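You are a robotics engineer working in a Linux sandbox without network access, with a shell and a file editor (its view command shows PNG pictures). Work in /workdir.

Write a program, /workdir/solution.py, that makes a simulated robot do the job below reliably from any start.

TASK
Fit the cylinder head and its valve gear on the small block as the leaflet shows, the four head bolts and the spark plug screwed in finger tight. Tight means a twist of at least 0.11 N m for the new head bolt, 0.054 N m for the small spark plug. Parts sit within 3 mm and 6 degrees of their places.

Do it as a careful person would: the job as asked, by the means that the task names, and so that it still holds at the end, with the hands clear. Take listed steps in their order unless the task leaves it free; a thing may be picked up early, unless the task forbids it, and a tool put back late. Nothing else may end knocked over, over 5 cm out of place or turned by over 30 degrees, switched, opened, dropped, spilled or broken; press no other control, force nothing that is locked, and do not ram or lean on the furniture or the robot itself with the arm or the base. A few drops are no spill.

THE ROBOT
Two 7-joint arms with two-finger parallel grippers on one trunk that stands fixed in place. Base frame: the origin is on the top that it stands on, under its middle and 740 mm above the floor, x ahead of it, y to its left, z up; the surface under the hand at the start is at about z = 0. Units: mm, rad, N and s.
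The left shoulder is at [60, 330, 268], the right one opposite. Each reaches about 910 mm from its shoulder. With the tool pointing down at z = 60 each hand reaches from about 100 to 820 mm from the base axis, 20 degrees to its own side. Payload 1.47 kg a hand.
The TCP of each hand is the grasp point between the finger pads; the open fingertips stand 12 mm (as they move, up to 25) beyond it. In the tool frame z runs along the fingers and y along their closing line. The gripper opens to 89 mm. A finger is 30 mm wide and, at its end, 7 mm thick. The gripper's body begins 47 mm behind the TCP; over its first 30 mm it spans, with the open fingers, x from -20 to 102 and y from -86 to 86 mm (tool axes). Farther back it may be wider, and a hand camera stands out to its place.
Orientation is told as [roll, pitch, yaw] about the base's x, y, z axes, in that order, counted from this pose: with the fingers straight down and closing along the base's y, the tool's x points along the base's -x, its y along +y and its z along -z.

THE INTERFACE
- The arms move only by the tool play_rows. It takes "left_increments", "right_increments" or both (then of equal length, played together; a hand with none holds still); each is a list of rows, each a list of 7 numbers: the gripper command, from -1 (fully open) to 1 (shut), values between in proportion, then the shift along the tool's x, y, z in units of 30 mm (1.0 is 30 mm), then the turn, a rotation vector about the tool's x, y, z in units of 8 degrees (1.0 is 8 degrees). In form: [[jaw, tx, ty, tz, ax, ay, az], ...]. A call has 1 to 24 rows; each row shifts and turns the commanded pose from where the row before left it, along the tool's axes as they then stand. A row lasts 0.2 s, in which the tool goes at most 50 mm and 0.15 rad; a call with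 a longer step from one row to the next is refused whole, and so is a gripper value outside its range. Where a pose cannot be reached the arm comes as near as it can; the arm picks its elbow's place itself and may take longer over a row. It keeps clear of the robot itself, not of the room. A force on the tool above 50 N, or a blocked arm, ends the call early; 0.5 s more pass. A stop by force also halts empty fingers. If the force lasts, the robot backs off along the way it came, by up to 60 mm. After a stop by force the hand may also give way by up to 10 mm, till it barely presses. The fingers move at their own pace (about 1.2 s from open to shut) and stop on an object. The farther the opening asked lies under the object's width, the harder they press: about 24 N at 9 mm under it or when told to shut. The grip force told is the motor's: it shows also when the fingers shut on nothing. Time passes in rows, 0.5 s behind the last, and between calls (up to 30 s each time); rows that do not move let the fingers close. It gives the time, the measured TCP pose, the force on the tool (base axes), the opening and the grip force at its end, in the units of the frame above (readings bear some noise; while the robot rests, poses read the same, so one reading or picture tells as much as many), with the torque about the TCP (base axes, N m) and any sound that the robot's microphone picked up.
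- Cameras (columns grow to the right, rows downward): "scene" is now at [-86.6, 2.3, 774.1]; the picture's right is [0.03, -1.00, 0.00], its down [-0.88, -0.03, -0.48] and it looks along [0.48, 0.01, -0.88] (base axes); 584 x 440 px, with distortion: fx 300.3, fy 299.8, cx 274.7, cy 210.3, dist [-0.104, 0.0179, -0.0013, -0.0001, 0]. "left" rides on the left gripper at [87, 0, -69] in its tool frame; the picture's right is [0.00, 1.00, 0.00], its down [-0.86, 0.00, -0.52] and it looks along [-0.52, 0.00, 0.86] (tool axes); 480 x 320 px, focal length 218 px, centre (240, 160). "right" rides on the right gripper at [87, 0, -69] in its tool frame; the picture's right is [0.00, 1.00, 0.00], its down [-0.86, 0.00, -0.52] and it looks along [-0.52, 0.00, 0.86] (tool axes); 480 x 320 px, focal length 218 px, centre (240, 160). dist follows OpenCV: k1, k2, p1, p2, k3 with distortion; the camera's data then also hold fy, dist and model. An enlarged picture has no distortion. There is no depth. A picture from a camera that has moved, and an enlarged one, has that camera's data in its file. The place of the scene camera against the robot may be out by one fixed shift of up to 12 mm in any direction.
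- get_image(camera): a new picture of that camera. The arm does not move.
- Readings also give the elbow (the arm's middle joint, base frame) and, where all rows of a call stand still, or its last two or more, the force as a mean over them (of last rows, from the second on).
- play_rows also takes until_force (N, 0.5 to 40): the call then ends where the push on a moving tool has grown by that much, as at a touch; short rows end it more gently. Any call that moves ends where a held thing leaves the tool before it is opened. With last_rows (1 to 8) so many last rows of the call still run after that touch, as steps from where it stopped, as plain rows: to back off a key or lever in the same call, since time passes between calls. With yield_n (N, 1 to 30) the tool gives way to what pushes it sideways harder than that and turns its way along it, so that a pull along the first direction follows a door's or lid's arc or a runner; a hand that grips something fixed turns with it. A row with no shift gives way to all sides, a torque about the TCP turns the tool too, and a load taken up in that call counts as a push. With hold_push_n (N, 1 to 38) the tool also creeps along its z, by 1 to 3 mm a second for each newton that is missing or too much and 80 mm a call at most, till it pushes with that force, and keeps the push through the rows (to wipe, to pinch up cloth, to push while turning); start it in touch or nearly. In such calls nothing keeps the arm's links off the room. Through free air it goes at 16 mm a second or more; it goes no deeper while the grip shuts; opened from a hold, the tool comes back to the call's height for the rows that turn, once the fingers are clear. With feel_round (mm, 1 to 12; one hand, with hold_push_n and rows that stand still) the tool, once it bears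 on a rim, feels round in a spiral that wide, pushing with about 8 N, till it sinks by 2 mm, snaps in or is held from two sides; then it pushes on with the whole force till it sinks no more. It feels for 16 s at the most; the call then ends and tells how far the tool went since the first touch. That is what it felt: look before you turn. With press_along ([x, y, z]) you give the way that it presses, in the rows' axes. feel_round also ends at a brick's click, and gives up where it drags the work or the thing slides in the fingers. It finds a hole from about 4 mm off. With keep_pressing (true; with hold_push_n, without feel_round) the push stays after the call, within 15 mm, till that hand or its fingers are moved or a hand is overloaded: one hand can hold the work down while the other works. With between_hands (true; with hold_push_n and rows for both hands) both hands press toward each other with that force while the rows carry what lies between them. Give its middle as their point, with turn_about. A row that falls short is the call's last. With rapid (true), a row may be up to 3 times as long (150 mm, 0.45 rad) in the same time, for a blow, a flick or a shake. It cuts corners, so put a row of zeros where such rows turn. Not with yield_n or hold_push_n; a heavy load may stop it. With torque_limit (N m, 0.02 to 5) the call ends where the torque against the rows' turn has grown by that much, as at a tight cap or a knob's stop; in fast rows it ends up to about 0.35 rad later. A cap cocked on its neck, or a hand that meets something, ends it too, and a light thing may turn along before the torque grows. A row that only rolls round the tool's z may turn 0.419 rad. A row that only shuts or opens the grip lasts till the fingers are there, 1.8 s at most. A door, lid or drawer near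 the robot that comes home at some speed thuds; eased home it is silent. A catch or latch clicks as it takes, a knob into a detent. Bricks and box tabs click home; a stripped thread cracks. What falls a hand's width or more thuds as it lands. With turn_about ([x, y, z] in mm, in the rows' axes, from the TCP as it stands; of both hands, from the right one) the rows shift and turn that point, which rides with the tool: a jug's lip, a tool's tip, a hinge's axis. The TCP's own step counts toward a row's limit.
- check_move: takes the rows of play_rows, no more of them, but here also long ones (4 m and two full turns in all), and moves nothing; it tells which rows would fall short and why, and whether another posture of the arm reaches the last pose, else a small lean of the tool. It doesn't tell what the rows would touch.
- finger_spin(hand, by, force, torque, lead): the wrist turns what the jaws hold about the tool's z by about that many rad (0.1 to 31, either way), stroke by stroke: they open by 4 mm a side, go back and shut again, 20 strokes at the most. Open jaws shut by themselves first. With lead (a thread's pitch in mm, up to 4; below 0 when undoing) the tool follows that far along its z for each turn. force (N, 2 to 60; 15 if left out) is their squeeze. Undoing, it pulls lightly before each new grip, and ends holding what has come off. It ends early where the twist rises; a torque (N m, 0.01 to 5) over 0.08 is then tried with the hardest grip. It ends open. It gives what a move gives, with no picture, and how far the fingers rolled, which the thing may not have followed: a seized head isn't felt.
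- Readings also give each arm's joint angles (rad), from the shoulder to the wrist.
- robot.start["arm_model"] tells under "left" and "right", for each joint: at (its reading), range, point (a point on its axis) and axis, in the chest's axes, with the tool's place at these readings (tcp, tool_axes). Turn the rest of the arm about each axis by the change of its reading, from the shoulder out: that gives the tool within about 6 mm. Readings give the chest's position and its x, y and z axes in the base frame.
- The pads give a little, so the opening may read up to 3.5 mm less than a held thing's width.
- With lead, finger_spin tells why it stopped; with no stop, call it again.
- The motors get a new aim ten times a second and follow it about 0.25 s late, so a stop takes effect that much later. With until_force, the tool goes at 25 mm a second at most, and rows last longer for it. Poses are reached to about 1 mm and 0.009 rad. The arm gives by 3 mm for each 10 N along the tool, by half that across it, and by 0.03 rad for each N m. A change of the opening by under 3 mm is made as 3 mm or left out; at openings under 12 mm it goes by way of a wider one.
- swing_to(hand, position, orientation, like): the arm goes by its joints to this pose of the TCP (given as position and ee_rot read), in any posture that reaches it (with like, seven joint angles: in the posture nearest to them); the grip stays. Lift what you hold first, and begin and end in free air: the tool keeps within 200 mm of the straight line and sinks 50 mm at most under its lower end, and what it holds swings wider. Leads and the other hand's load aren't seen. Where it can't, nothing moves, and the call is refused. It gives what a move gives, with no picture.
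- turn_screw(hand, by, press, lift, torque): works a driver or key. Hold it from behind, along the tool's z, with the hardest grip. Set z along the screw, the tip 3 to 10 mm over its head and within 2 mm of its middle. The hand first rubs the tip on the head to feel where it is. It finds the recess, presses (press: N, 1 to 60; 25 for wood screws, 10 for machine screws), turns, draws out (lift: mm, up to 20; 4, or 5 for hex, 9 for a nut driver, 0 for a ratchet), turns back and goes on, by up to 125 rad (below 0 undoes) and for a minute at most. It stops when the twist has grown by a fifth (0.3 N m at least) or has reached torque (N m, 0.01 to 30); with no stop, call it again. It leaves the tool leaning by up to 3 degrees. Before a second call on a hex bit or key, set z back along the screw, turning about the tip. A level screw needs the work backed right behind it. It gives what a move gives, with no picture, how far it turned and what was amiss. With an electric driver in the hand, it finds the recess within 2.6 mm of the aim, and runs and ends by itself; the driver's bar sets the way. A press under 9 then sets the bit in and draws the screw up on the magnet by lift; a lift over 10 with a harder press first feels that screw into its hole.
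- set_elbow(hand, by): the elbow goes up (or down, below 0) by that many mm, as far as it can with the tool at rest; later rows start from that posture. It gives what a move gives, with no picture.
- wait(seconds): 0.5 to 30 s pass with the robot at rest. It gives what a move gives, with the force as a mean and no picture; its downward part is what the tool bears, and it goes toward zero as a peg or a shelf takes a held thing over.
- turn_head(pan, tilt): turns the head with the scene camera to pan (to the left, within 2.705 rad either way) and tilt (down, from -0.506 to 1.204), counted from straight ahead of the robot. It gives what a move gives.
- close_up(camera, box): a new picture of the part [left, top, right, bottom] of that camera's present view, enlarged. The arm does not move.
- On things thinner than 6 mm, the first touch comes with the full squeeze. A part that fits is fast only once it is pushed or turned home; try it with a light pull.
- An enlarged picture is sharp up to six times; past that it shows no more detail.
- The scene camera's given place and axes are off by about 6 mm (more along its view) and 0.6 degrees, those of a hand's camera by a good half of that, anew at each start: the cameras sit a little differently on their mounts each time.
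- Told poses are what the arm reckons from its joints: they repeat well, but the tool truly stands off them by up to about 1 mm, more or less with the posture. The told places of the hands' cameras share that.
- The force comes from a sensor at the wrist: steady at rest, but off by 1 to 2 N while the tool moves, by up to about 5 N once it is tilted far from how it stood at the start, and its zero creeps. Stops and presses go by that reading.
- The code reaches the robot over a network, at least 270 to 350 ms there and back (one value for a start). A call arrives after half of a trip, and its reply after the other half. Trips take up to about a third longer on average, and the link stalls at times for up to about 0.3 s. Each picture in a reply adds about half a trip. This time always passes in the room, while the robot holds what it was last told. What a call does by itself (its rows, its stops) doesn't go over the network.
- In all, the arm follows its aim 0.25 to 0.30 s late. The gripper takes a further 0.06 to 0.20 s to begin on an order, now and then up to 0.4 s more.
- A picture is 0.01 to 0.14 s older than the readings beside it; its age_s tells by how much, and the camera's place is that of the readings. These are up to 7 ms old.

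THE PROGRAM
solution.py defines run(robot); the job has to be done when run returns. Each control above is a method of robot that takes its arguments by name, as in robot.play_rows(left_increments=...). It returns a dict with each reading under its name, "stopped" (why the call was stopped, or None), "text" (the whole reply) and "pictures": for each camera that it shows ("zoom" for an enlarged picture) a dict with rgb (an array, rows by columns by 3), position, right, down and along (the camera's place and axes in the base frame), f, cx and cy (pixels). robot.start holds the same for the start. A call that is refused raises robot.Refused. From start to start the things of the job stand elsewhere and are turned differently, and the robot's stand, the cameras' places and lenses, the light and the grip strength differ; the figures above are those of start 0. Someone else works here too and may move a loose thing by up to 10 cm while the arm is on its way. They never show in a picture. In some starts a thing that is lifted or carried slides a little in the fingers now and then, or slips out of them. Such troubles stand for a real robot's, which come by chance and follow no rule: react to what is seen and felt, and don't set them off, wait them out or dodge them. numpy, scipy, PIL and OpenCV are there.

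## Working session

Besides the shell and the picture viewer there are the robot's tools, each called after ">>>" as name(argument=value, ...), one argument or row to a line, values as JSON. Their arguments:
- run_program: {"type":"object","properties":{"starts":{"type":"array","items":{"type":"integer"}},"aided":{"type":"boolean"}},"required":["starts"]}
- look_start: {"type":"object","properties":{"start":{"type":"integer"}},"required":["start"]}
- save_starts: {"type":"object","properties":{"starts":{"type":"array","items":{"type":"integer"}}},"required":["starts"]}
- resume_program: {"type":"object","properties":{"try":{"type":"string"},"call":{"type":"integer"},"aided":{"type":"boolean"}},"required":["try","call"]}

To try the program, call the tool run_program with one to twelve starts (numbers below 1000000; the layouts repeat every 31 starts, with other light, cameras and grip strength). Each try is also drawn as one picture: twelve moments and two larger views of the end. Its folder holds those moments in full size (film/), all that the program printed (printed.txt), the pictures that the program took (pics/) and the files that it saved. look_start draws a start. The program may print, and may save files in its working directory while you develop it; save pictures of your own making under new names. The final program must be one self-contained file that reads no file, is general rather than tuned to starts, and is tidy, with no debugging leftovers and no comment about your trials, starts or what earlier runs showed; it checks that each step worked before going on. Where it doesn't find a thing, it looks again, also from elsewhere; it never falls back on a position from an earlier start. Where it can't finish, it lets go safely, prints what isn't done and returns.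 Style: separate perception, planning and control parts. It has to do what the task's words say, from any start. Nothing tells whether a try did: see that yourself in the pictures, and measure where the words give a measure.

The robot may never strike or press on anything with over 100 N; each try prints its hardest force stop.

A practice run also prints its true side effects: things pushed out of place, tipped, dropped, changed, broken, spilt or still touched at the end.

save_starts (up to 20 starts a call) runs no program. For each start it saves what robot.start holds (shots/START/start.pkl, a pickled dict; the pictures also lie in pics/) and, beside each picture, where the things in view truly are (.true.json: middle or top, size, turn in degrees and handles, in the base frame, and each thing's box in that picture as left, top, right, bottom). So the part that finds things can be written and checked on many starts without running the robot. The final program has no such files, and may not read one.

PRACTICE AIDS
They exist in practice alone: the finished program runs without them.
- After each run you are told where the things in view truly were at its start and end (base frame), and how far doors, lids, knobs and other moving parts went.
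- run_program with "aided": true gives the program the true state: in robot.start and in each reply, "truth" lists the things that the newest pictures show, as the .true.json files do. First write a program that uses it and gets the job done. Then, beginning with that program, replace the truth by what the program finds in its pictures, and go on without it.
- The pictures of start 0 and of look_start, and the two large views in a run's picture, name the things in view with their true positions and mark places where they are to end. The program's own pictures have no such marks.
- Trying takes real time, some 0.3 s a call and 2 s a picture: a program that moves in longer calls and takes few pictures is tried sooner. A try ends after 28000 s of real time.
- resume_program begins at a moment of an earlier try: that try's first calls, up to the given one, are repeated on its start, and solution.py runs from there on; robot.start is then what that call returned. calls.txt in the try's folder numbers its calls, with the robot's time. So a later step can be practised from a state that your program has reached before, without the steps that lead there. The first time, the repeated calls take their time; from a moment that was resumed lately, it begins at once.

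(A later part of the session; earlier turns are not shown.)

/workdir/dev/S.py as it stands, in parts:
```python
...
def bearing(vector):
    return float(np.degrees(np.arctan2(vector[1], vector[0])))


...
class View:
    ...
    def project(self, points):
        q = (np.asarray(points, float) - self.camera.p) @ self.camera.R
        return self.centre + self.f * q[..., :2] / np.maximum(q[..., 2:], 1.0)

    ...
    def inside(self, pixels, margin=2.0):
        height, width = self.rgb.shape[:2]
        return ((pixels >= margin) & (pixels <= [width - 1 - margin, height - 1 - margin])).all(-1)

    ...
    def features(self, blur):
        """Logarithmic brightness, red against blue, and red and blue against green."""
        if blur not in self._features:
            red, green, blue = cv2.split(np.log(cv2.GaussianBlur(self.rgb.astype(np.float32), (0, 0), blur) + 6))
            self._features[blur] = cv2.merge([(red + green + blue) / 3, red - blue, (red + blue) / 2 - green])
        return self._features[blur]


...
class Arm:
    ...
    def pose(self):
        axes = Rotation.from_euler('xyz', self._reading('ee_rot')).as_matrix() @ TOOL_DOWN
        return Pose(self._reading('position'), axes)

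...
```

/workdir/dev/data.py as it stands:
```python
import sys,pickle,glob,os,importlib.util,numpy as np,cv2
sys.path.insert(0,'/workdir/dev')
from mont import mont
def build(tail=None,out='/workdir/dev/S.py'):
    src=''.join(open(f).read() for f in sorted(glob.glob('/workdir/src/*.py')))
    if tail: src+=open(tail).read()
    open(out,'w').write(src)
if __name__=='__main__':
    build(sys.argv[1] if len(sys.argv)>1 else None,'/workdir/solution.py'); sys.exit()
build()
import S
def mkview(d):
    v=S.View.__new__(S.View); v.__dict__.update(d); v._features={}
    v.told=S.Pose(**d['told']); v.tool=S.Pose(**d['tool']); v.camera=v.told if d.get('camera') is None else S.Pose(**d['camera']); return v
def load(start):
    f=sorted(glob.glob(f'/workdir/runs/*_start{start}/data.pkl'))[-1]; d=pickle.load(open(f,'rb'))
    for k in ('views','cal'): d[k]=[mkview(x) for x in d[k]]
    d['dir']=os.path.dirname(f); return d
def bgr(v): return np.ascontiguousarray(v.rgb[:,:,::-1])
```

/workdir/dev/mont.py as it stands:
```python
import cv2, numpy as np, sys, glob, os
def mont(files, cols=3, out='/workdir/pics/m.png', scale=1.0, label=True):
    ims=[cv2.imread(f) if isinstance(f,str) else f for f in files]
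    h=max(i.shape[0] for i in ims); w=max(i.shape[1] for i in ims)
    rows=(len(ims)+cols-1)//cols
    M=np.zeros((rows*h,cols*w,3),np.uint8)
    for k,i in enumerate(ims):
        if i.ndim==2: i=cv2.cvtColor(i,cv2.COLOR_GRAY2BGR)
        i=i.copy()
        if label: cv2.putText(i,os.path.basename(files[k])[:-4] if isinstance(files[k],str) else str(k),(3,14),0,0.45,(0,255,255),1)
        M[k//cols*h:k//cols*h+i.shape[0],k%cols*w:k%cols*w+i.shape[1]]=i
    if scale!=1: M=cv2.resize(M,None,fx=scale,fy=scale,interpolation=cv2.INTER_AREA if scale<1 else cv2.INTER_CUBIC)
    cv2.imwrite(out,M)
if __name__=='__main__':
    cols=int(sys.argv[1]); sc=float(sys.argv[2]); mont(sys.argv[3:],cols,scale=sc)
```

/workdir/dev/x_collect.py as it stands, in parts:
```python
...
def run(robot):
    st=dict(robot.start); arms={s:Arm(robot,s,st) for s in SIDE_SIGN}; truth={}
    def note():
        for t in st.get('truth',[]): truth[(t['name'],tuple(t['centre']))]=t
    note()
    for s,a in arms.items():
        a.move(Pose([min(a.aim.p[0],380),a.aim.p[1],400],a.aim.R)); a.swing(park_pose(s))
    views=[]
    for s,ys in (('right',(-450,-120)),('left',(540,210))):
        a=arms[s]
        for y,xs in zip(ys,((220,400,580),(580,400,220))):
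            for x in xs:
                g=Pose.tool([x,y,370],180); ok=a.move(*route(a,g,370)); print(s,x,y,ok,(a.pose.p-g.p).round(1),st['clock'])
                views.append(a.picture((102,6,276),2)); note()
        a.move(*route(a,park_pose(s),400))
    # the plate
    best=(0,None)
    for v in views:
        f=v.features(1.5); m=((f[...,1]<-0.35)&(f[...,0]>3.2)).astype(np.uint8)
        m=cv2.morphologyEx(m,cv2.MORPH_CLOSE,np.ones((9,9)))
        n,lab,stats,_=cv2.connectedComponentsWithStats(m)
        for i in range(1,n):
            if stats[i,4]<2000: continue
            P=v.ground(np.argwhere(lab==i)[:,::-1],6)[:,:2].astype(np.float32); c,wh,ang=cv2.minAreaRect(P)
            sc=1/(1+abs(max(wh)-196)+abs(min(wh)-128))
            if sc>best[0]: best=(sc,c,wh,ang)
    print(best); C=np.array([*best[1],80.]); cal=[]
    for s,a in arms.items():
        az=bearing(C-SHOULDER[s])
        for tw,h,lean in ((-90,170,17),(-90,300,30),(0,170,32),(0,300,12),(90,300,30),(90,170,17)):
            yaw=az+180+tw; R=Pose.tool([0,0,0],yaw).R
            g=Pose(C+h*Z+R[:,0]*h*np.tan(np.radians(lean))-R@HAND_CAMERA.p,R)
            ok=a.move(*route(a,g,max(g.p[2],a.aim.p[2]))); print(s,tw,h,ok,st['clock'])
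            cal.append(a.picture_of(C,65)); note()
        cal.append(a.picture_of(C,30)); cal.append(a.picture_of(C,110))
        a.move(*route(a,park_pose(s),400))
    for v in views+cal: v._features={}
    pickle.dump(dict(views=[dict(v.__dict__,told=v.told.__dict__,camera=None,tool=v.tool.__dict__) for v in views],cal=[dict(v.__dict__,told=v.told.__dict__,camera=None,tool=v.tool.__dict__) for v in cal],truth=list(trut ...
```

View /workdir/pics/m.png

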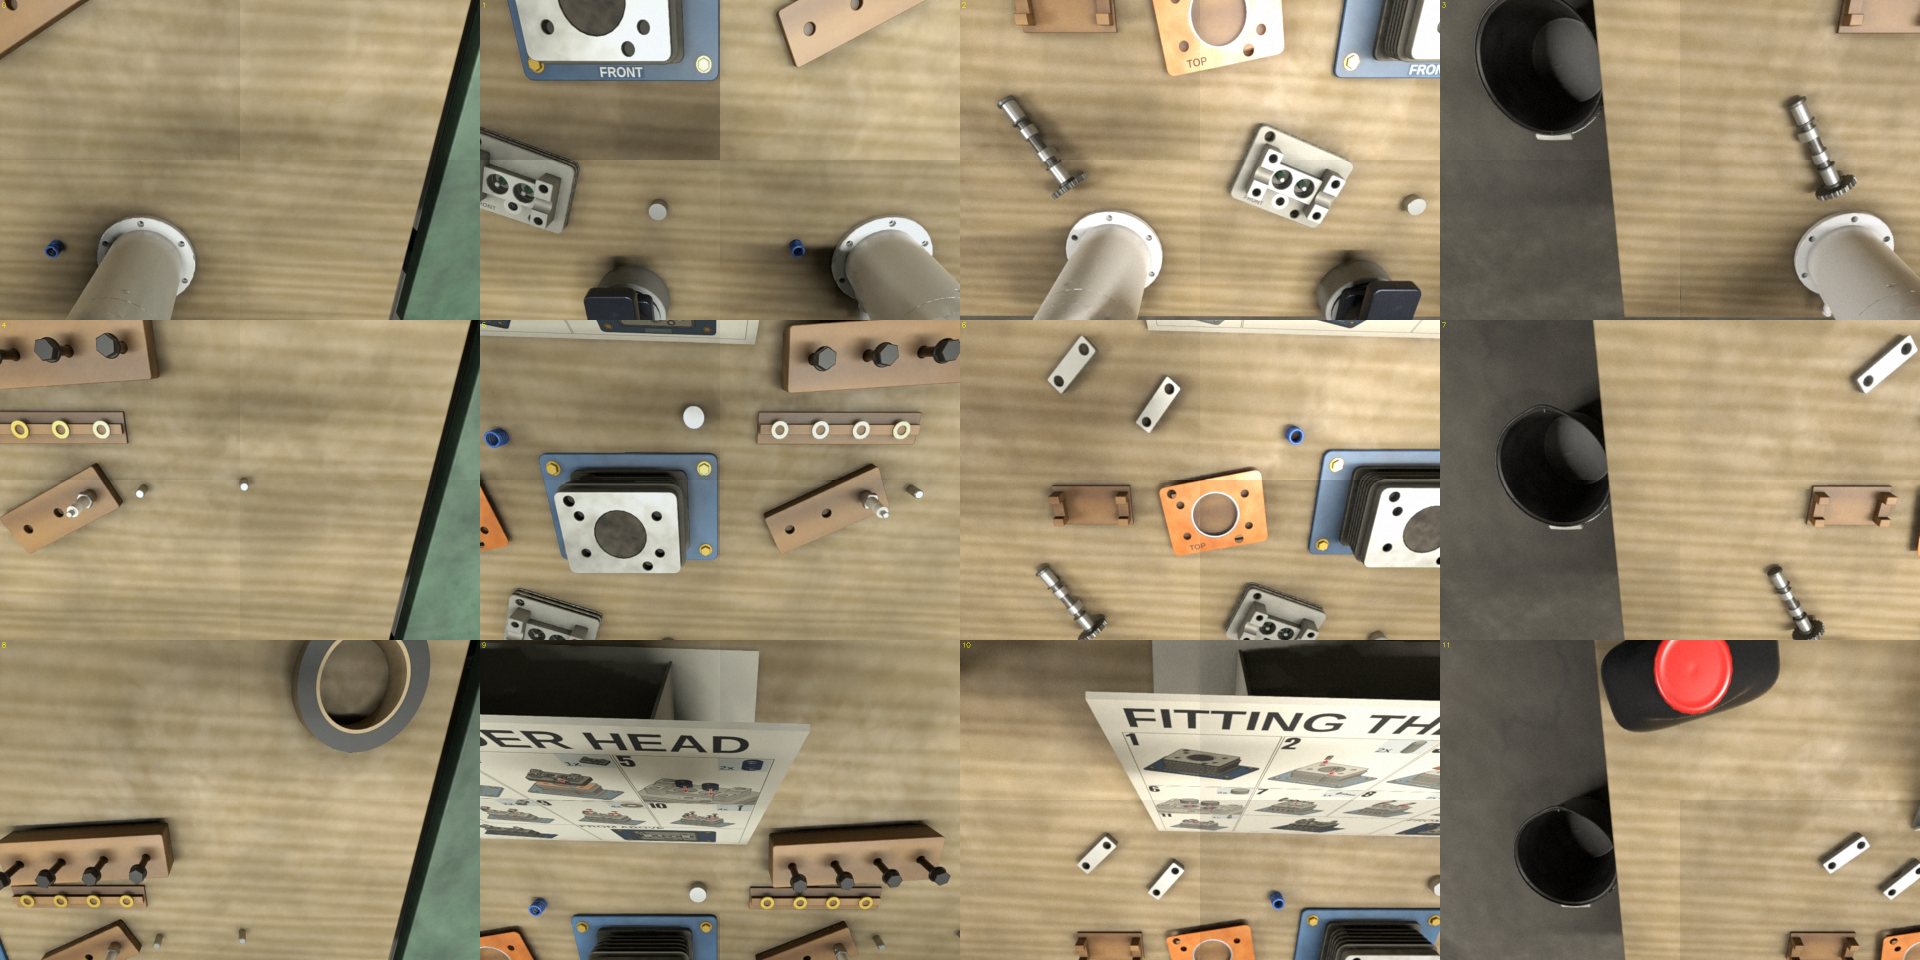

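```bash
cd /workdir; python3 - <<'EOF'
s=open('dev/x_collect.py').read()
a=s.index("    best=(0,None)"); b=s.index("    for s,a in arms.items():\n        az=bearing(C")
s=s[:a]+'''    G=np.stack(np.meshgrid(np.arange(0,700,2.),np.arange(-600,700,2.),6.),-1)[:,:,0]; cnt=0
    for v in views:
        px=v.project(G).astype(np.float32); f=cv2.remap(v.features(1.5),px[...,0],px[...,1],cv2.INTER_LINEAR)
        cnt=cnt+((f[...,1]<-0.25)&(f[...,0]>3.2)&v.inside(px))
    m=cv2.morphologyEx((cnt>0).astype(np.uint8),cv2.MORPH_OPEN,np.ones((3,3)))
    n,lab,stats,_=cv2.connectedComponentsWithStats(m); i=1+np.argmax(stats[1:,4])
    c,wh,ang=cv2.minAreaRect(G[lab==i][:,:2].astype(np.float32)); print(np.round(c),np.round(wh)); C=np.array([*c,80.]); cal=[]
'''+s[b:]
s=s.replace("; print(s,x,y,ok,(a.pose.p-g.p).round(1),st['clock'])","; ok or print('short',s,x,y)").replace("; print(s,tw,h,ok,st['clock'])","; ok or print('short',s,tw,h)")
open('dev/x_collect.py','w').write(s)
EOF
python3 dev/data.py dev/x_collect.py; python3 -c "import solution"
```

```text
(no output)
```

>>> run_program(
  starts=[2,3,4,5,6,7,8,9,10,11],
  aided=true,
)

```text
start 2: the program ran to its end; ended at 135 s after 99 calls; force stops 0; side effects: none; picture: runs/019_start2/film.png
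truly, at the start (base frame, mm): head dowel middle [428.0, 192.0, 12.0], turned -41.0 degrees; head dowel middle [379.0, -101.0, 12.0], turned 125.0 degrees; head gasket middle [411.0, 388.0, 15.0], turned -72.0 degrees; small cylinder head middle [226.0, 356.0, 23.0], turned -20.0 degrees; valve spring middle [606.0, -74.0, 11.0], turned 20.0 degrees; bucket tappet middle [216.0, 151.0, 8.0], turned 69.0 degrees; valve spring middle [191.0, -48.0, 11.0], turned -168.0 degrees; bucket tappet middle [406.0, -170.0, 8.0], turned 49.0 degrees; camshaft cap middle [465.0, 642.0, 7.0], turned -37.0 degrees; camshaft cap middle [552.0, 491.0, 7.0], turned 44.0 degrees; head washer middle [421.0, 109.0, 16.0], turned -102.0 degrees; head washer middle [412.0, 68.0, 16.0], turned -102.0 degrees; head washer middle [403.0, 27.0, 16.0], turned -102.0 degrees; head washer middle [394.0, -14.0, 16.0], turned -102.0 degrees; new head bolt middle [486.0, 37.0, 49.0], turned -90.0 degrees; new head bolt middle [486.0, -11.0, 49.0], turned -73.0 degrees
truly, at the end (base frame, mm): head dowel middle [428.0, 192.0, 12.0], turned -41.0 degrees; head dowel middle [379.0, -101.0, 12.0], turned 125.0 degrees; head gasket middle [411.0, 388.0, 15.0], turned -72.0 degrees; small cylinder head middle [226.0, 356.0, 23.0], turned -20.0 degrees; valve spring middle [606.0, -74.0, 11.0], turned 20.0 degrees; bucket tappet middle [216.0, 151.0, 8.0], turned 69.0 degrees; valve spring middle [191.0, -48.0, 11.0], turned -168.0 degrees; bucket tappet middle [406.0, -170.0, 8.0], turned 49.0 degrees; short camshaft middle [212.0, 503.0, 17.0], turned -75.0 degrees; camshaft cap middle [465.0, 642.0, 7.0], turned -37.0 degrees; camshaft cap middle [552.0, 491.0, 7.0], turned 44.0 degrees; head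 washer middle [421.0, 109.0, 16.0], turned -102.0 degrees; head washer middle [412.0, 68.0, 16.0], turned -102.0 degrees; head washer middle [403.0, 27.0, 16.0], turned -102.0 degrees; head washer middle [394.0, -14.0, 16.0], turned -102.0 degrees; new head bolt middle [486.0, 37.0, 49.0], turned -90.0 degrees
[339. 180.] [200. 126.]

start 3: the program ran to its end; ended at 139 s after 100 calls; force stops 0; side effects: none; picture: runs/019_start3/film.png
truly, at the start (base frame, mm): head dowel middle [467.0, -6.0, 12.0], turned 152.0 degrees; head dowel middle [356.0, -309.0, 12.0], turned 169.0 degrees; head gasket middle [394.0, 242.0, 15.0], turned -108.0 degrees; small cylinder head middle [172.0, -38.0, 23.0], turned 6.0 degrees; valve spring middle [198.0, 79.0, 11.0], turned -143.0 degrees; bucket tappet middle [317.0, -146.0, 8.0], turned 89.0 degrees; valve spring middle [441.0, 86.0, 11.0], turned 122.0 degrees; bucket tappet middle [349.0, -274.0, 8.0], turned -98.0 degrees; short camshaft middle [231.0, 465.0, 17.0], turned -79.0 degrees; camshaft cap middle [530.0, 394.0, 7.0], turned -74.0 degrees; camshaft cap middle [269.0, 300.0, 7.0], turned -107.0 degrees; head washer middle [414.0, -138.0, 16.0], turned -92.0 degrees; head washer middle [412.0, -180.0, 16.0], turned -92.0 degrees; head washer middle [411.0, -222.0, 16.0], turned -92.0 degrees; head washer middle [410.0, -264.0, 16.0], turned -92.0 degrees; new head bolt middle [499.0, -84.0, 49.0], turned -92.0 degrees
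truly, at the end (base frame, mm): head dowel middle [467.0, -6.0, 12.0], turned 152.0 degrees; head dowel middle [356.0, -309.0, 12.0], turned 169.0 degrees; head gasket middle [394.0, 242.0, 15.0], turned -108.0 degrees; small cylinder head middle [172.0, -38.0, 23.0], turned 6.0 degrees; valve spring middle [198.0, 79.0, 11.0], turned -143.0 degrees; bucket tappet middle [317.0, -146.0, 8.0], turned 89.0 degrees; valve spring middle [441.0, 86.0, 11.0], turned 122.0 degrees; bucket tappet middle [349.0, -274.0, 8.0], turned -98.0 degrees; short camshaft middle [231.0, 465.0, 17.0], turned -79.0 degrees; camshaft cap middle [530.0, 394.0, 7.0], turned -74.0 degrees; camshaft cap middle [269.0, 300.0, 7.0], turned -107.0 degrees; head washer middle [414.0, -138.0, 16.0], turned -92.0 degrees; head washer middle [412.0, -180.0, 16.0], turned -92.0 degrees; head washer middle [410.0, -264.0, 16.0], turned -92.0 degrees; new head bolt middle [499.0, -84.0, 49.0], turned -92.0 degrees; new head bolt middle [498.0, -132.0, 49.0], turned -75.0 degrees
[340.  25.] [198. 128.]

start 4: the program ran to its end; ended at 138 s after 99 calls; force stops 0; side effects: none; picture: runs/019_start4/film.png
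truly, at the start (base frame, mm): head dowel middle [294.0, 92.0, 12.0], turned -120.0 degrees; head gasket middle [395.0, 138.0, 15.0], turned -93.0 degrees; small cylinder head middle [195.0, 92.0, 23.0], turned -95.0 degrees; valve spring middle [389.0, -8.0, 11.0], turned 43.0 degrees; bucket tappet middle [260.0, -471.0, 8.0], turned -28.0 degrees; valve spring middle [430.0, -14.0, 11.0], turned -111.0 degrees; bucket tappet middle [377.0, -456.0, 8.0], turned 45.0 degrees; short camshaft middle [100.0, 184.0, 17.0], turned 168.0 degrees; camshaft cap middle [481.0, 303.0, 7.0], turned -138.0 degrees; camshaft cap middle [432.0, 249.0, 7.0], turned 84.0 degrees; head washer middle [308.0, -220.0, 16.0], turned -93.0 degrees; head washer middle [305.0, -262.0, 16.0], turned -93.0 degrees; head washer middle [303.0, -304.0, 16.0], turned -93.0 degrees; head washer middle [300.0, -346.0, 16.0], turned -93.0 degrees; new head bolt middle [450.0, -223.0, 49.0], turned -90.0 degrees; new head bolt middle [450.0, -271.0, 49.0], turned -73.0 degrees
truly, at the end (base frame, mm): head dowel middle [294.0, 92.0, 12.0], turned -120.0 degrees; head dowel middle [136.0, -129.0, 12.0], turned 23.0 degrees; head gasket middle [395.0, 138.0, 15.0], turned -93.0 degrees; small cylinder head middle [195.0, 92.0, 23.0], turned -95.0 degrees; valve spring middle [389.0, -8.0, 11.0], turned 43.0 degrees; bucket tappet middle [260.0, -471.0, 8.0], turned -28.0 degrees; valve spring middle [430.0, -14.0, 11.0], turned -111.0 degrees; bucket tappet middle [377.0, -456.0, 8.0], turned 45.0 degrees; short camshaft middle [100.0, 184.0, 17.0], turned 168.0 degrees; camshaft cap middle [481.0, 303.0, 7.0], turned -138.0 degrees; camshaft cap middle [432.0, 249.0, 7.0], turned 84.0 degrees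; head washer middle [308.0, -220.0, 16.0], turned -93.0 degrees; head washer middle [305.0, -262.0, 16.0], turned -93.0 degrees; head washer middle [303.0, -304.0, 16.0], turned -93.0 degrees; head washer middle [300.0, -346.0, 16.0], turned -93.0 degrees; new head bolt middle [450.0, -223.0, 49.0], turned -90.0 degrees
[287. -68.] [212. 130.]

start 5: the program ran to its end; ended at 146 s after 99 calls; force stops 0; side effects: none; picture: runs/019_start5/film.png
truly, at the start (base frame, mm): head dowel middle [38.0, 211.0, 12.0], turned -158.0 degrees; head dowel middle [192.0, -191.0, 12.0], turned 87.0 degrees; head gasket middle [362.0, 432.0, 15.0], turned -95.0 degrees; valve spring middle [316.0, 252.0, 11.0], turned -70.0 degrees; bucket tappet middle [385.0, 194.0, 8.0], turned -165.0 degrees; valve spring middle [308.0, 192.0, 11.0], turned 84.0 degrees; bucket tappet middle [214.0, 104.0, 8.0], turned -177.0 degrees; camshaft cap middle [335.0, 673.0, 7.0], turned -97.0 degrees; camshaft cap middle [457.0, 539.0, 7.0], turned -68.0 degrees; head washer middle [299.0, 59.0, 16.0], turned -83.0 degrees; head washer middle [304.0, 17.0, 16.0], turned -83.0 degrees; head washer middle [309.0, -24.0, 16.0], turned -83.0 degrees; head washer middle [314.0, -66.0, 16.0], turned -83.0 degrees; new head bolt middle [385.0, 86.0, 49.0], turned -88.0 degrees; new head bolt middle [387.0, 38.0, 49.0], turned -71.0 degrees; new head bolt middle [388.0, -10.0, 49.0], turned -54.0 degrees
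truly, at the end (base frame, mm): head dowel middle [38.0, 211.0, 12.0], turned -158.0 degrees; head dowel middle [192.0, -191.0, 12.0], turned 87.0 degrees; head gasket middle [362.0, 432.0, 15.0], turned -95.0 degrees; valve spring middle [316.0, 252.0, 11.0], turned -70.0 degrees; bucket tappet middle [385.0, 194.0, 8.0], turned -165.0 degrees; valve spring middle [308.0, 192.0, 11.0], turned 84.0 degrees; bucket tappet middle [214.0, 104.0, 8.0], turned -177.0 degrees; camshaft cap middle [335.0, 673.0, 7.0], turned -97.0 degrees; camshaft cap middle [457.0, 539.0, 7.0], turned -68.0 degrees; head washer middle [299.0, 59.0, 16.0], turned -83.0 degrees; head washer middle [304.0, 17.0, 16.0], turned -83.0 degrees; head washer middle [309.0, -24.0, 16.0], turned -83.0 degrees; head washer middle [314.0, -66.0, 16.0], turned -83.0 degrees; new head bolt middle [385.0, 86.0, 49.0], turned -88.0 degrees; new head bolt middle [387.0, 38.0, 49.0], turned -71.0 degrees; new head bolt middle [388.0, -10.0, 49.0], turned -54.0 degrees
[245. 225.] [194. 154.]
short right -90 170
short right 0 170
short right 90 300

start 6: the program ran to its end; ended at 145 s after 99 calls; force stops 0; side effects: none; picture: runs/019_start6/film.png
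truly, at the start (base frame, mm): head dowel middle [392.0, 115.0, 12.0], turned 169.0 degrees; head gasket middle [377.0, 334.0, 15.0], turned -93.0 degrees; small cylinder head middle [198.0, 362.0, 23.0], turned -2.0 degrees; valve spring middle [325.0, -198.0, 11.0], turned -87.0 degrees; bucket tappet middle [202.0, 113.0, 8.0], turned 86.0 degrees; valve spring middle [261.0, 274.0, 11.0], turned -149.0 degrees; bucket tappet middle [427.0, 40.0, 8.0], turned 135.0 degrees; short camshaft middle [342.0, 473.0, 26.0], turned -110.0 degrees; camshaft cap middle [281.0, 637.0, 7.0], turned 134.0 degrees; head washer middle [374.0, -2.0, 16.0], turned -92.0 degrees; head washer middle [372.0, -44.0, 16.0], turned -92.0 degrees; head washer middle [370.0, -86.0, 16.0], turned -92.0 degrees; head washer middle [368.0, -127.0, 16.0], turned -92.0 degrees; new head bolt middle [440.0, -64.0, 49.0], turned -88.0 degrees; new head bolt middle [442.0, -112.0, 49.0], turned -71.0 degrees; new head bolt middle [444.0, -160.0, 49.0], turned -54.0 degrees
truly, at the end (base frame, mm): head dowel middle [392.0, 115.0, 12.0], turned 169.0 degrees; head gasket middle [377.0, 334.0, 15.0], turned -93.0 degrees; small cylinder head middle [198.0, 362.0, 23.0], turned -2.0 degrees; valve spring middle [325.0, -198.0, 11.0], turned -87.0 degrees; bucket tappet middle [202.0, 113.0, 8.0], turned 86.0 degrees; valve spring middle [261.0, 274.0, 11.0], turned -149.0 degrees; bucket tappet middle [427.0, 40.0, 8.0], turned 135.0 degrees; short camshaft middle [342.0, 473.0, 26.0], turned -110.0 degrees; camshaft cap middle [281.0, 637.0, 7.0], turned 134.0 degrees; head washer middle [374.0, -2.0, 16.0], turned -92.0 degrees; head washer middle [372.0, -44.0, 16.0], turned -92.0 degrees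; head washer middle [370.0, -86.0, 16.0], turned -92.0 degrees; head washer middle [368.0, -127.0, 16.0], turned -92.0 degrees; new head bolt middle [440.0, -64.0, 49.0], turned -88.0 degrees; new head bolt middle [442.0, -112.0, 49.0], turned -71.0 degrees; new head bolt middle [444.0, -160.0, 49.0], turned -54.0 degrees
[284. 131.] [200. 139.]
short right 90 300

start 7: the program ran to its end; ended at 147 s after 99 calls; force stops 0; side effects: none; picture: runs/019_start7/film.png
truly, at the start (base frame, mm): head dowel middle [268.0, -168.0, 12.0], turned 53.0 degrees; head gasket middle [409.0, 406.0, 15.0], turned -94.0 degrees; small cylinder head middle [402.0, 601.0, 23.0], turned -43.0 degrees; bucket tappet middle [185.0, 265.0, 8.0], turned -173.0 degrees; valve spring middle [138.0, 240.0, 11.0], turned 95.0 degrees; bucket tappet middle [424.0, 237.0, 8.0], turned -127.0 degrees; head washer middle [355.0, 94.0, 16.0], turned -81.0 degrees; head washer middle [362.0, 53.0, 16.0], turned -81.0 degrees; head washer middle [368.0, 11.0, 16.0], turned -81.0 degrees; head washer middle [375.0, -30.0, 16.0], turned -81.0 degrees; new head bolt middle [447.0, 59.0, 49.0], turned -93.0 degrees; new head bolt middle [445.0, 11.0, 49.0], turned -76.0 degrees; new head bolt middle [443.0, -37.0, 49.0], turned -59.0 degrees; new head bolt middle [441.0, -85.0, 49.0], turned -42.0 degrees; small spark plug middle [278.0, -21.0, 43.0], turned -91.0 degrees; gasket rest middle [409.0, 406.0, 7.0], turned -94.0 degrees
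truly, at the end (base frame, mm): head dowel middle [268.0, -168.0, 12.0], turned 53.0 degrees; head dowel middle [256.0, 307.0, 20.0], turned 56.0 degrees; head gasket middle [409.0, 406.0, 15.0], turned -94.0 degrees; small cylinder head middle [402.0, 601.0, 23.0], turned -43.0 degrees; bucket tappet middle [185.0, 265.0, 8.0], turned -173.0 degrees; valve spring middle [138.0, 240.0, 11.0], turned 95.0 degrees; bucket tappet middle [424.0, 237.0, 8.0], turned -127.0 degrees; short camshaft middle [272.0, 583.0, 26.0], turned -89.0 degrees; camshaft cap middle [185.0, 481.0, 7.0], turned 116.0 degrees; head washer middle [355.0, 94.0, 16.0], turned -81.0 degrees; head washer middle [362.0, 53.0, 16.0], turned -81.0 degrees; head washer middle [368.0, 11.0, 16.0], turned -81.0 degrees; head washer middle [375.0, -30.0, 16.0], turned -81.0 degrees; new head bolt middle [447.0, 59.0, 49.0], turned -93.0 degrees; new head bolt middle [445.0, 11.0, 49.0], turned -76.0 degrees; new head bolt middle [443.0, -37.0, 49.0], turned -59.0 degrees
[286. 228.] [200. 128.]
short right 90 300

start 8: the program ran to its end; ended at 146 s after 100 calls; force stops 0; side effects: none; picture: runs/019_start8/film.png
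truly, at the start (base frame, mm): head dowel middle [432.0, -110.0, 12.0], turned -54.0 degrees; head gasket middle [402.0, 173.0, 15.0], turned -72.0 degrees; small cylinder head middle [142.0, 175.0, 23.0], turned 153.0 degrees; valve spring middle [188.0, -236.0, 11.0], turned 82.0 degrees; bucket tappet middle [359.0, -194.0, 8.0], turned 7.0 degrees; valve spring middle [484.0, -10.0, 11.0], turned 37.0 degrees; bucket tappet middle [63.0, -204.0, 8.0], turned 85.0 degrees; short camshaft middle [475.0, 305.0, 17.0], turned -177.0 degrees; camshaft cap middle [301.0, 464.0, 7.0], turned -38.0 degrees; camshaft cap middle [406.0, 422.0, 7.0], turned 113.0 degrees; head washer middle [424.0, -190.0, 16.0], turned -96.0 degrees; head washer middle [420.0, -232.0, 16.0], turned -96.0 degrees; head washer middle [416.0, -273.0, 16.0], turned -96.0 degrees; head washer middle [412.0, -315.0, 16.0], turned -96.0 degrees; new head bolt middle [490.0, -207.0, 49.0], turned -90.0 degrees; new head bolt middle [489.0, -255.0, 49.0], turned -73.0 degrees
truly, at the end (base frame, mm): head dowel middle [432.0, -110.0, 12.0], turned -54.0 degrees; head gasket middle [402.0, 173.0, 15.0], turned -72.0 degrees; small cylinder head middle [142.0, 175.0, 23.0], turned 153.0 degrees; valve spring middle [188.0, -236.0, 11.0], turned 82.0 degrees; bucket tappet middle [359.0, -194.0, 8.0], turned 7.0 degrees; valve spring middle [484.0, -10.0, 11.0], turned 37.0 degrees; bucket tappet middle [63.0, -204.0, 8.0], turned 85.0 degrees; short camshaft middle [475.0, 305.0, 17.0], turned -177.0 degrees; camshaft cap middle [301.0, 464.0, 7.0], turned -38.0 degrees; camshaft cap middle [406.0, 422.0, 7.0], turned 113.0 degrees; head washer middle [424.0, -190.0, 16.0], turned -96.0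 degrees; head washer middle [420.0, -232.0, 16.0], turned -96.0 degrees; head washer middle [416.0, -273.0, 16.0], turned -96.0 degrees; head washer middle [412.0, -315.0, 16.0], turned -96.0 degrees; new head bolt middle [490.0, -207.0, 49.0], turned -90.0 degrees; new head bolt middle [489.0, -255.0, 49.0], turned -73.0 degrees
[339. -23.] [198. 130.]

start 9: the program ran to its end; ended at 147 s after 100 calls; force stops 0; side effects: none; picture: runs/019_start9/film.png
truly, at the start (base frame, mm): head dowel middle [319.0, -95.0, 12.0], turned 97.0 degrees; head gasket middle [376.0, 336.0, 15.0], turned -107.0 degrees; small cylinder head middle [213.0, 274.0, 23.0], turned -160.0 degrees; valve spring middle [161.0, 53.0, 11.0], turned 152.0 degrees; bucket tappet middle [414.0, 109.0, 8.0], turned -75.0 degrees; valve spring middle [207.0, -61.0, 11.0], turned -76.0 degrees; bucket tappet middle [244.0, -309.0, 8.0], turned -146.0 degrees; short camshaft middle [395.0, 200.0, 21.0], turned -152.0 degrees; camshaft cap middle [401.0, 513.0, 7.0], turned -66.0 degrees; camshaft cap middle [193.0, 391.0, 7.0], turned 44.0 degrees; head washer middle [364.0, -32.0, 16.0], turned -89.0 degrees; head washer middle [364.0, -74.0, 16.0], turned -89.0 degrees; head washer middle [365.0, -116.0, 16.0], turned -89.0 degrees; head washer middle [365.0, -158.0, 16.0], turned -89.0 degrees; new head bolt middle [445.0, 34.0, 49.0], turned -89.0 degrees; new head bolt middle [446.0, -14.0, 49.0], turned -72.0 degrees
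truly, at the end (base frame, mm): head dowel middle [319.0, -95.0, 12.0], turned 97.0 degrees; head gasket middle [376.0, 336.0, 15.0], turned -107.0 degrees; small cylinder head middle [213.0, 274.0, 23.0], turned -160.0 degrees; valve spring middle [161.0, 53.0, 11.0], turned 152.0 degrees; bucket tappet middle [414.0, 109.0, 8.0], turned -75.0 degrees; valve spring middle [207.0, -61.0, 11.0], turned -76.0 degrees; bucket tappet middle [244.0, -309.0, 8.0], turned -146.0 degrees; short camshaft middle [395.0, 200.0, 21.0], turned -152.0 degrees; camshaft cap middle [401.0, 513.0, 7.0], turned -66.0 degrees; camshaft cap middle [193.0, 391.0, 7.0], turned 44.0 degrees; head washer middle [364.0, -32.0, 16.0], turned -89.0 degrees; head washer middle [364.0, -74.0, 16.0], turned -89.0 degrees; head washer middle [365.0, -116.0, 16.0], turned -89.0 degrees; head washer middle [365.0, -158.0, 16.0], turned -89.0 degrees; new head bolt middle [445.0, 34.0, 49.0], turned -89.0 degrees; new head bolt middle [446.0, -14.0, 49.0], turned -72.0 degrees
[318.  76.] [181.  98.]

start 10: the program ran to its end; ended at 117 s after 97 calls; force stops 4, the hardest at 59 N; side effects: none; picture: runs/019_start10/film.png
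truly, at the start (base frame, mm): head dowel middle [445.0, -204.0, 12.0], turned -122.0 degrees; head dowel middle [472.0, -652.0, 12.0], turned 51.0 degrees; head gasket middle [431.0, 5.0, 15.0], turned -80.0 degrees; small cylinder head middle [123.0, -80.0, 23.0], turned 67.0 degrees; valve spring middle [197.0, -269.0, 11.0], turned -85.0 degrees; bucket tappet middle [560.0, -568.0, 8.0], turned -76.0 degrees; valve spring middle [238.0, -222.0, 11.0], turned 124.0 degrees; short camshaft middle [218.0, 208.0, 17.0], turned -117.0 degrees; camshaft cap middle [428.0, -138.0, 7.0], turned -151.0 degrees; camshaft cap middle [570.0, 122.0, 7.0], turned -8.0 degrees; head washer middle [430.0, -361.0, 16.0], turned -98.0 degrees; head washer middle [424.0, -403.0, 16.0], turned -98.0 degrees; head washer middle [418.0, -445.0, 16.0], turned -98.0 degrees; head washer middle [413.0, -486.0, 16.0], turned -98.0 degrees; new head bolt middle [498.0, -358.0, 49.0], turned -91.0 degrees; new head bolt middle [496.0, -406.0, 49.0], turned -74.0 degrees
truly, at the end (base frame, mm): head dowel middle [445.0, -204.0, 12.0], turned -122.0 degrees; head dowel middle [472.0, -652.0, 12.0], turned 51.0 degrees; head gasket middle [431.0, 5.0, 15.0], turned -80.0 degrees; small cylinder head middle [123.0, -80.0, 23.0], turned 67.0 degrees; valve spring middle [197.0, -269.0, 11.0], turned -85.0 degrees; bucket tappet middle [560.0, -568.0, 8.0], turned -76.0 degrees; valve spring middle [238.0, -222.0, 11.0], turned 124.0 degrees; bucket tappet middle [206.0, -490.0, 8.0], turned 46.0 degrees; short camshaft middle [218.0, 208.0, 17.0], turned -117.0 degrees; camshaft cap middle [428.0, -138.0, 7.0], turned -151.0 degrees; camshaft cap middle [570.0, 122.0, 7.0], turned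 -8.0 degrees; head washer middle [430.0, -361.0, 16.0], turned -98.0 degrees; head washer middle [424.0, -403.0, 16.0], turned -98.0 degrees; head washer middle [418.0, -445.0, 16.0], turned -98.0 degrees; head washer middle [413.0, -486.0, 16.0], turned -98.0 degrees; new head bolt middle [498.0, -358.0, 49.0], turned -91.0 degrees
[ 339. -220.] [196. 114.]
short left -90 170
short left -90 300
short left 0 170
short right -90 170
short right -90 300
short right 0 170
short right 0 300
short right 90 300
short right 90 170

start 11: the program ran to its end; ended at 145 s after 99 calls; force stops 0; side effects: none; picture: runs/019_start11/film.png
truly, at the start (base frame, mm): head dowel middle [456.0, -22.0, 12.0], turned 47.0 degrees; head dowel middle [279.0, -420.0, 12.0], turned -176.0 degrees; head gasket middle [416.0, 89.0, 15.0], turned -121.0 degrees; small cylinder head middle [153.0, -70.0, 23.0], turned 126.0 degrees; valve spring middle [90.0, -215.0, 11.0], turned -104.0 degrees; bucket tappet middle [571.0, -422.0, 8.0], turned -65.0 degrees; valve spring middle [415.0, -109.0, 11.0], turned -102.0 degrees; bucket tappet middle [553.0, -376.0, 8.0], turned -43.0 degrees; short camshaft middle [128.0, 147.0, 17.0], turned -44.0 degrees; camshaft cap middle [458.0, 329.0, 7.0], turned 133.0 degrees; camshaft cap middle [588.0, 296.0, 7.0], turned 25.0 degrees; head washer middle [425.0, -282.0, 16.0], turned -90.0 degrees; head washer middle [425.0, -324.0, 16.0], turned -90.0 degrees; head washer middle [425.0, -366.0, 16.0], turned -90.0 degrees; head washer middle [425.0, -408.0, 16.0], turned -90.0 degrees; new head bolt middle [495.0, -283.0, 49.0], turned -91.0 degrees
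truly, at the end (base frame, mm): head dowel middle [456.0, -22.0, 12.0], turned 47.0 degrees; head dowel middle [279.0, -420.0, 12.0], turned -176.0 degrees; head gasket middle [416.0, 89.0, 15.0], turned -121.0 degrees; small cylinder head middle [153.0, -70.0, 23.0], turned 126.0 degrees; valve spring middle [90.0, -215.0, 11.0], turned -104.0 degrees; bucket tappet middle [571.0, -422.0, 8.0], turned -65.0 degrees; valve spring middle [415.0, -109.0, 11.0], turned -102.0 degrees; bucket tappet middle [553.0, -376.0, 8.0], turned -43.0 degrees; short camshaft middle [128.0, 147.0, 17.0], turned -44.0 degrees; camshaft cap middle [458.0, 329.0, 7.0], turned 133.0 degrees; camshaft cap middle [588.0, 296.0, 7.0], turned 25.0 degrees; head washer middle [425.0, -282.0, 16.0], turned -90.0 degrees; head washer middle [425.0, -324.0, 16.0], turned -90.0 degrees; head washer middle [425.0, -366.0, 16.0], turned -90.0 degrees; head washer middle [425.0, -408.0, 16.0], turned -90.0 degrees; new head bolt middle [495.0, -283.0, 49.0], turned -91.0 degrees
[ 349. -123.] [225. 139.]
```

```bash
cd /workdir; ls; ls src dev runs; cat src/a_geometry.py src/b0_robot.py src/c1_view.py
```

```text
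dev
pics
runs
shots
solution.py
src
start0
dev:
S.py
data.py
e1.py
e10.py
e11.py
e12.py
e13.py
e14.py
e2.py
e3.py
e4.py
e5.py
e6.py
e7.py
e8.py
e9.py
lib0.py
lib1.py
mont.py
off.py
t1.py
t2.py
t3.py
x_collect.py

runs:
002_start2
003_start0
004_start0
005_start0
006_start0
007_start0
008_start0
009_start0
010_start0
011_start0
012_start0
013_start0
014_start0
015_start0
017_start12
018_start0
018_start1
019_start10
019_start11
019_start2
019_start3
019_start4
019_start5
019_start6
019_start7
019_start8
019_start9

src:
a_geometry.py
b0_robot.py
c1_view.py
e_control.py
"""Fits the cylinder head and its valve gear on the block.

The file has five parts: geometry, the kit, perception, planning, control, and the job that ties
them together. Lengths are in mm and angles in degrees unless a name says otherwise.
"""
import copy
from dataclasses import dataclass, field

import cv2
import numpy as np
from scipy import ndimage
from scipy.optimize import least_squares
from scipy.spatial.transform import Rotation


# ----------------------------------------------------------------------------------------------
# Geometry
# ----------------------------------------------------------------------------------------------

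X, Y, Z = np.eye(3)
TOOL_DOWN = np.diag([-1.0, 1.0, -1.0])


def rotation(axis, angle):
    return Rotation.from_rotvec(np.radians(angle) * np.asarray(axis, float)).as_matrix()


def heading(angle):
    return np.array([np.cos(np.radians(angle)), np.sin(np.radians(angle)), 0.0])


def bearing(vector):
    return float(np.degrees(np.arctan2(vector[1], vector[0])))


def wrap(angle, period=360.0):
    return (angle + period / 2) % period - period / 2


def unit(vectors):
    return vectors / np.maximum(np.linalg.norm(vectors, axis=-1, keepdims=True), 1e-9)


def apart(a, b):
    """Level distance between two points."""
    return float(np.hypot(a[0] - b[0], a[1] - b[1]))


class Pose:
    """A rigid placement: origin p and axes R (columns)."""

    def __init__(self, p=(0, 0, 0), R=None):
        self.p = np.array(p, float)
        self.R = np.eye(3) if R is None else np.array(R, float)

    @classmethod
    def level(cls, p, yaw=0.0):
        return cls(p, rotation(Z, yaw))

    @classmethod
    def tool(cls, p, yaw):
        """A tool that points straight down."""
        return cls(p, rotation(Z, yaw) @ TOOL_DOWN)

    def __call__(self, points):
        return np.asarray(points, float) @ self.R.T + self.p

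    def __matmul__(self, other):
        return Pose(self(other.p), self.R @ other.R)

    def inverse(self):
        return Pose(-self.R.T @ self.p, self.R.T)

    def shifted(self, by):
        return Pose(self.p + by, self.R)

    def turned(self, axis, angle, about=None):
        about, turn = self.p if about is None else about, rotation(axis, angle)
        return Pose(about + turn @ (self.p - about), turn @ self.R)

    def turn_to(self, other):
        """Rotation vector in degrees, in the outer axes, that takes these axes to the other's."""
        return np.degrees(Rotation.from_matrix(other.R @ self.R.T).as_rotvec())

    @property
    def tilt(self):
        """Angle between the own z and the vertical line."""
        return float(np.degrees(np.arccos(min(1.0, abs(self.R[2, 2])))))

    @property
    def yaw(self):
        """Yaw of a part, or of a tool, once its lean is taken out."""
        R = self.R @ TOOL_DOWN if self.R[2, 2] < 0 else self.R
        return bearing([R[0, 0] + R[1, 1], R[1, 0] - R[0, 1]])


# ----------------------------------------------------------------------------------------------
# What is known beforehand: the robot and the kit
# ----------------------------------------------------------------------------------------------

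SIDE_SIGN = {'left': 1, 'right': -1}
SHOULDER = {side: np.array([60.0, 330.0 * sign, 0.0]) for side, sign in SIDE_SIGN.items()}
FULL_OPENING = 88.7
HAND_FOCAL = 218.0
HAND_CAMERA = Pose((87, 0, -69), np.transpose([[0, 1, 0], [-0.856, 0, -0.517], [-0.517, 0, 0.856]]))


def fingertip(width):
    """How far the fingertips stand beyond the TCP at this opening; the fingers swing on 55 mm links."""
    return float(np.sqrt(55 ** 2 - (width / 2 - 8.9) ** 2) - 30.04)


def wrist_twist(side, tool):
    """The wrist's turn from the middle of its range, where the camera is on the side away from the shoulder."""
    return wrap(tool.yaw - bearing(tool.p - SHOULDER[side]) - 180)


# ----------------------------------------------------------------------------------------------
# Perception: pictures
# ----------------------------------------------------------------------------------------------

class View:
    """A picture with its pinhole camera. `mount` corrects the camera's told place."""

    def __init__(self, picture, side, tool, mount):
        self.rgb, self.f = picture['rgb'], picture['f']
        self.centre = np.array([picture['cx'], picture['cy']]) - 0.5
        self.told = Pose(picture['position'], np.transpose([picture[k] for k in ('right', 'down', 'along')]))
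        self.side, self.tool = side, tool
        self.camera = self.told @ mount
        self._features = {}

    def remounted(self, mount):
        view = copy.copy(self)
        view.camera = self.told @ mount
        return view

    def project(self, points):
        q = (np.asarray(points, float) - self.camera.p) @ self.camera.R
        return self.centre + self.f * q[..., :2] / np.maximum(q[..., 2:], 1.0)

    def ground(self, pixels, z):
        """The points at height z that are seen at these pixels."""
        slope = (np.asarray(pixels, float) - self.centre) / self.f
        rays = np.concatenate([slope, np.ones_like(slope[..., :1])], -1) @ self.camera.R.T
        return self.camera.p + rays * (z - self.camera.p[2]) / rays[..., 2:]

    def scale(self, point):
        """Pixels per mm at a point."""
        return self.f / float((point - self.camera.p) @ self.camera.R[:, 2])

    def inside(self, pixels, margin=2.0):
        height, width = self.rgb.shape[:2]
        return ((pixels >= margin) & (pixels <= [width - 1 - margin, height - 1 - margin])).all(-1)

    def shows(self, point, radius=0.0):
        return bool(self.inside(self.project(point), 2 + radius * self.scale(point)))

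    def features(self, blur):
        """Logarithmic brightness, red against blue, and red and blue against green."""
        if blur not in self._features:
            red, green, blue = cv2.split(np.log(cv2.GaussianBlur(self.rgb.astype(np.float32), (0, 0), blur) + 6))
            self._features[blur] = cv2.merge([(red + green + blue) / 3, red - blue, (red + blue) / 2 - green])
        return self._features[blur]
```

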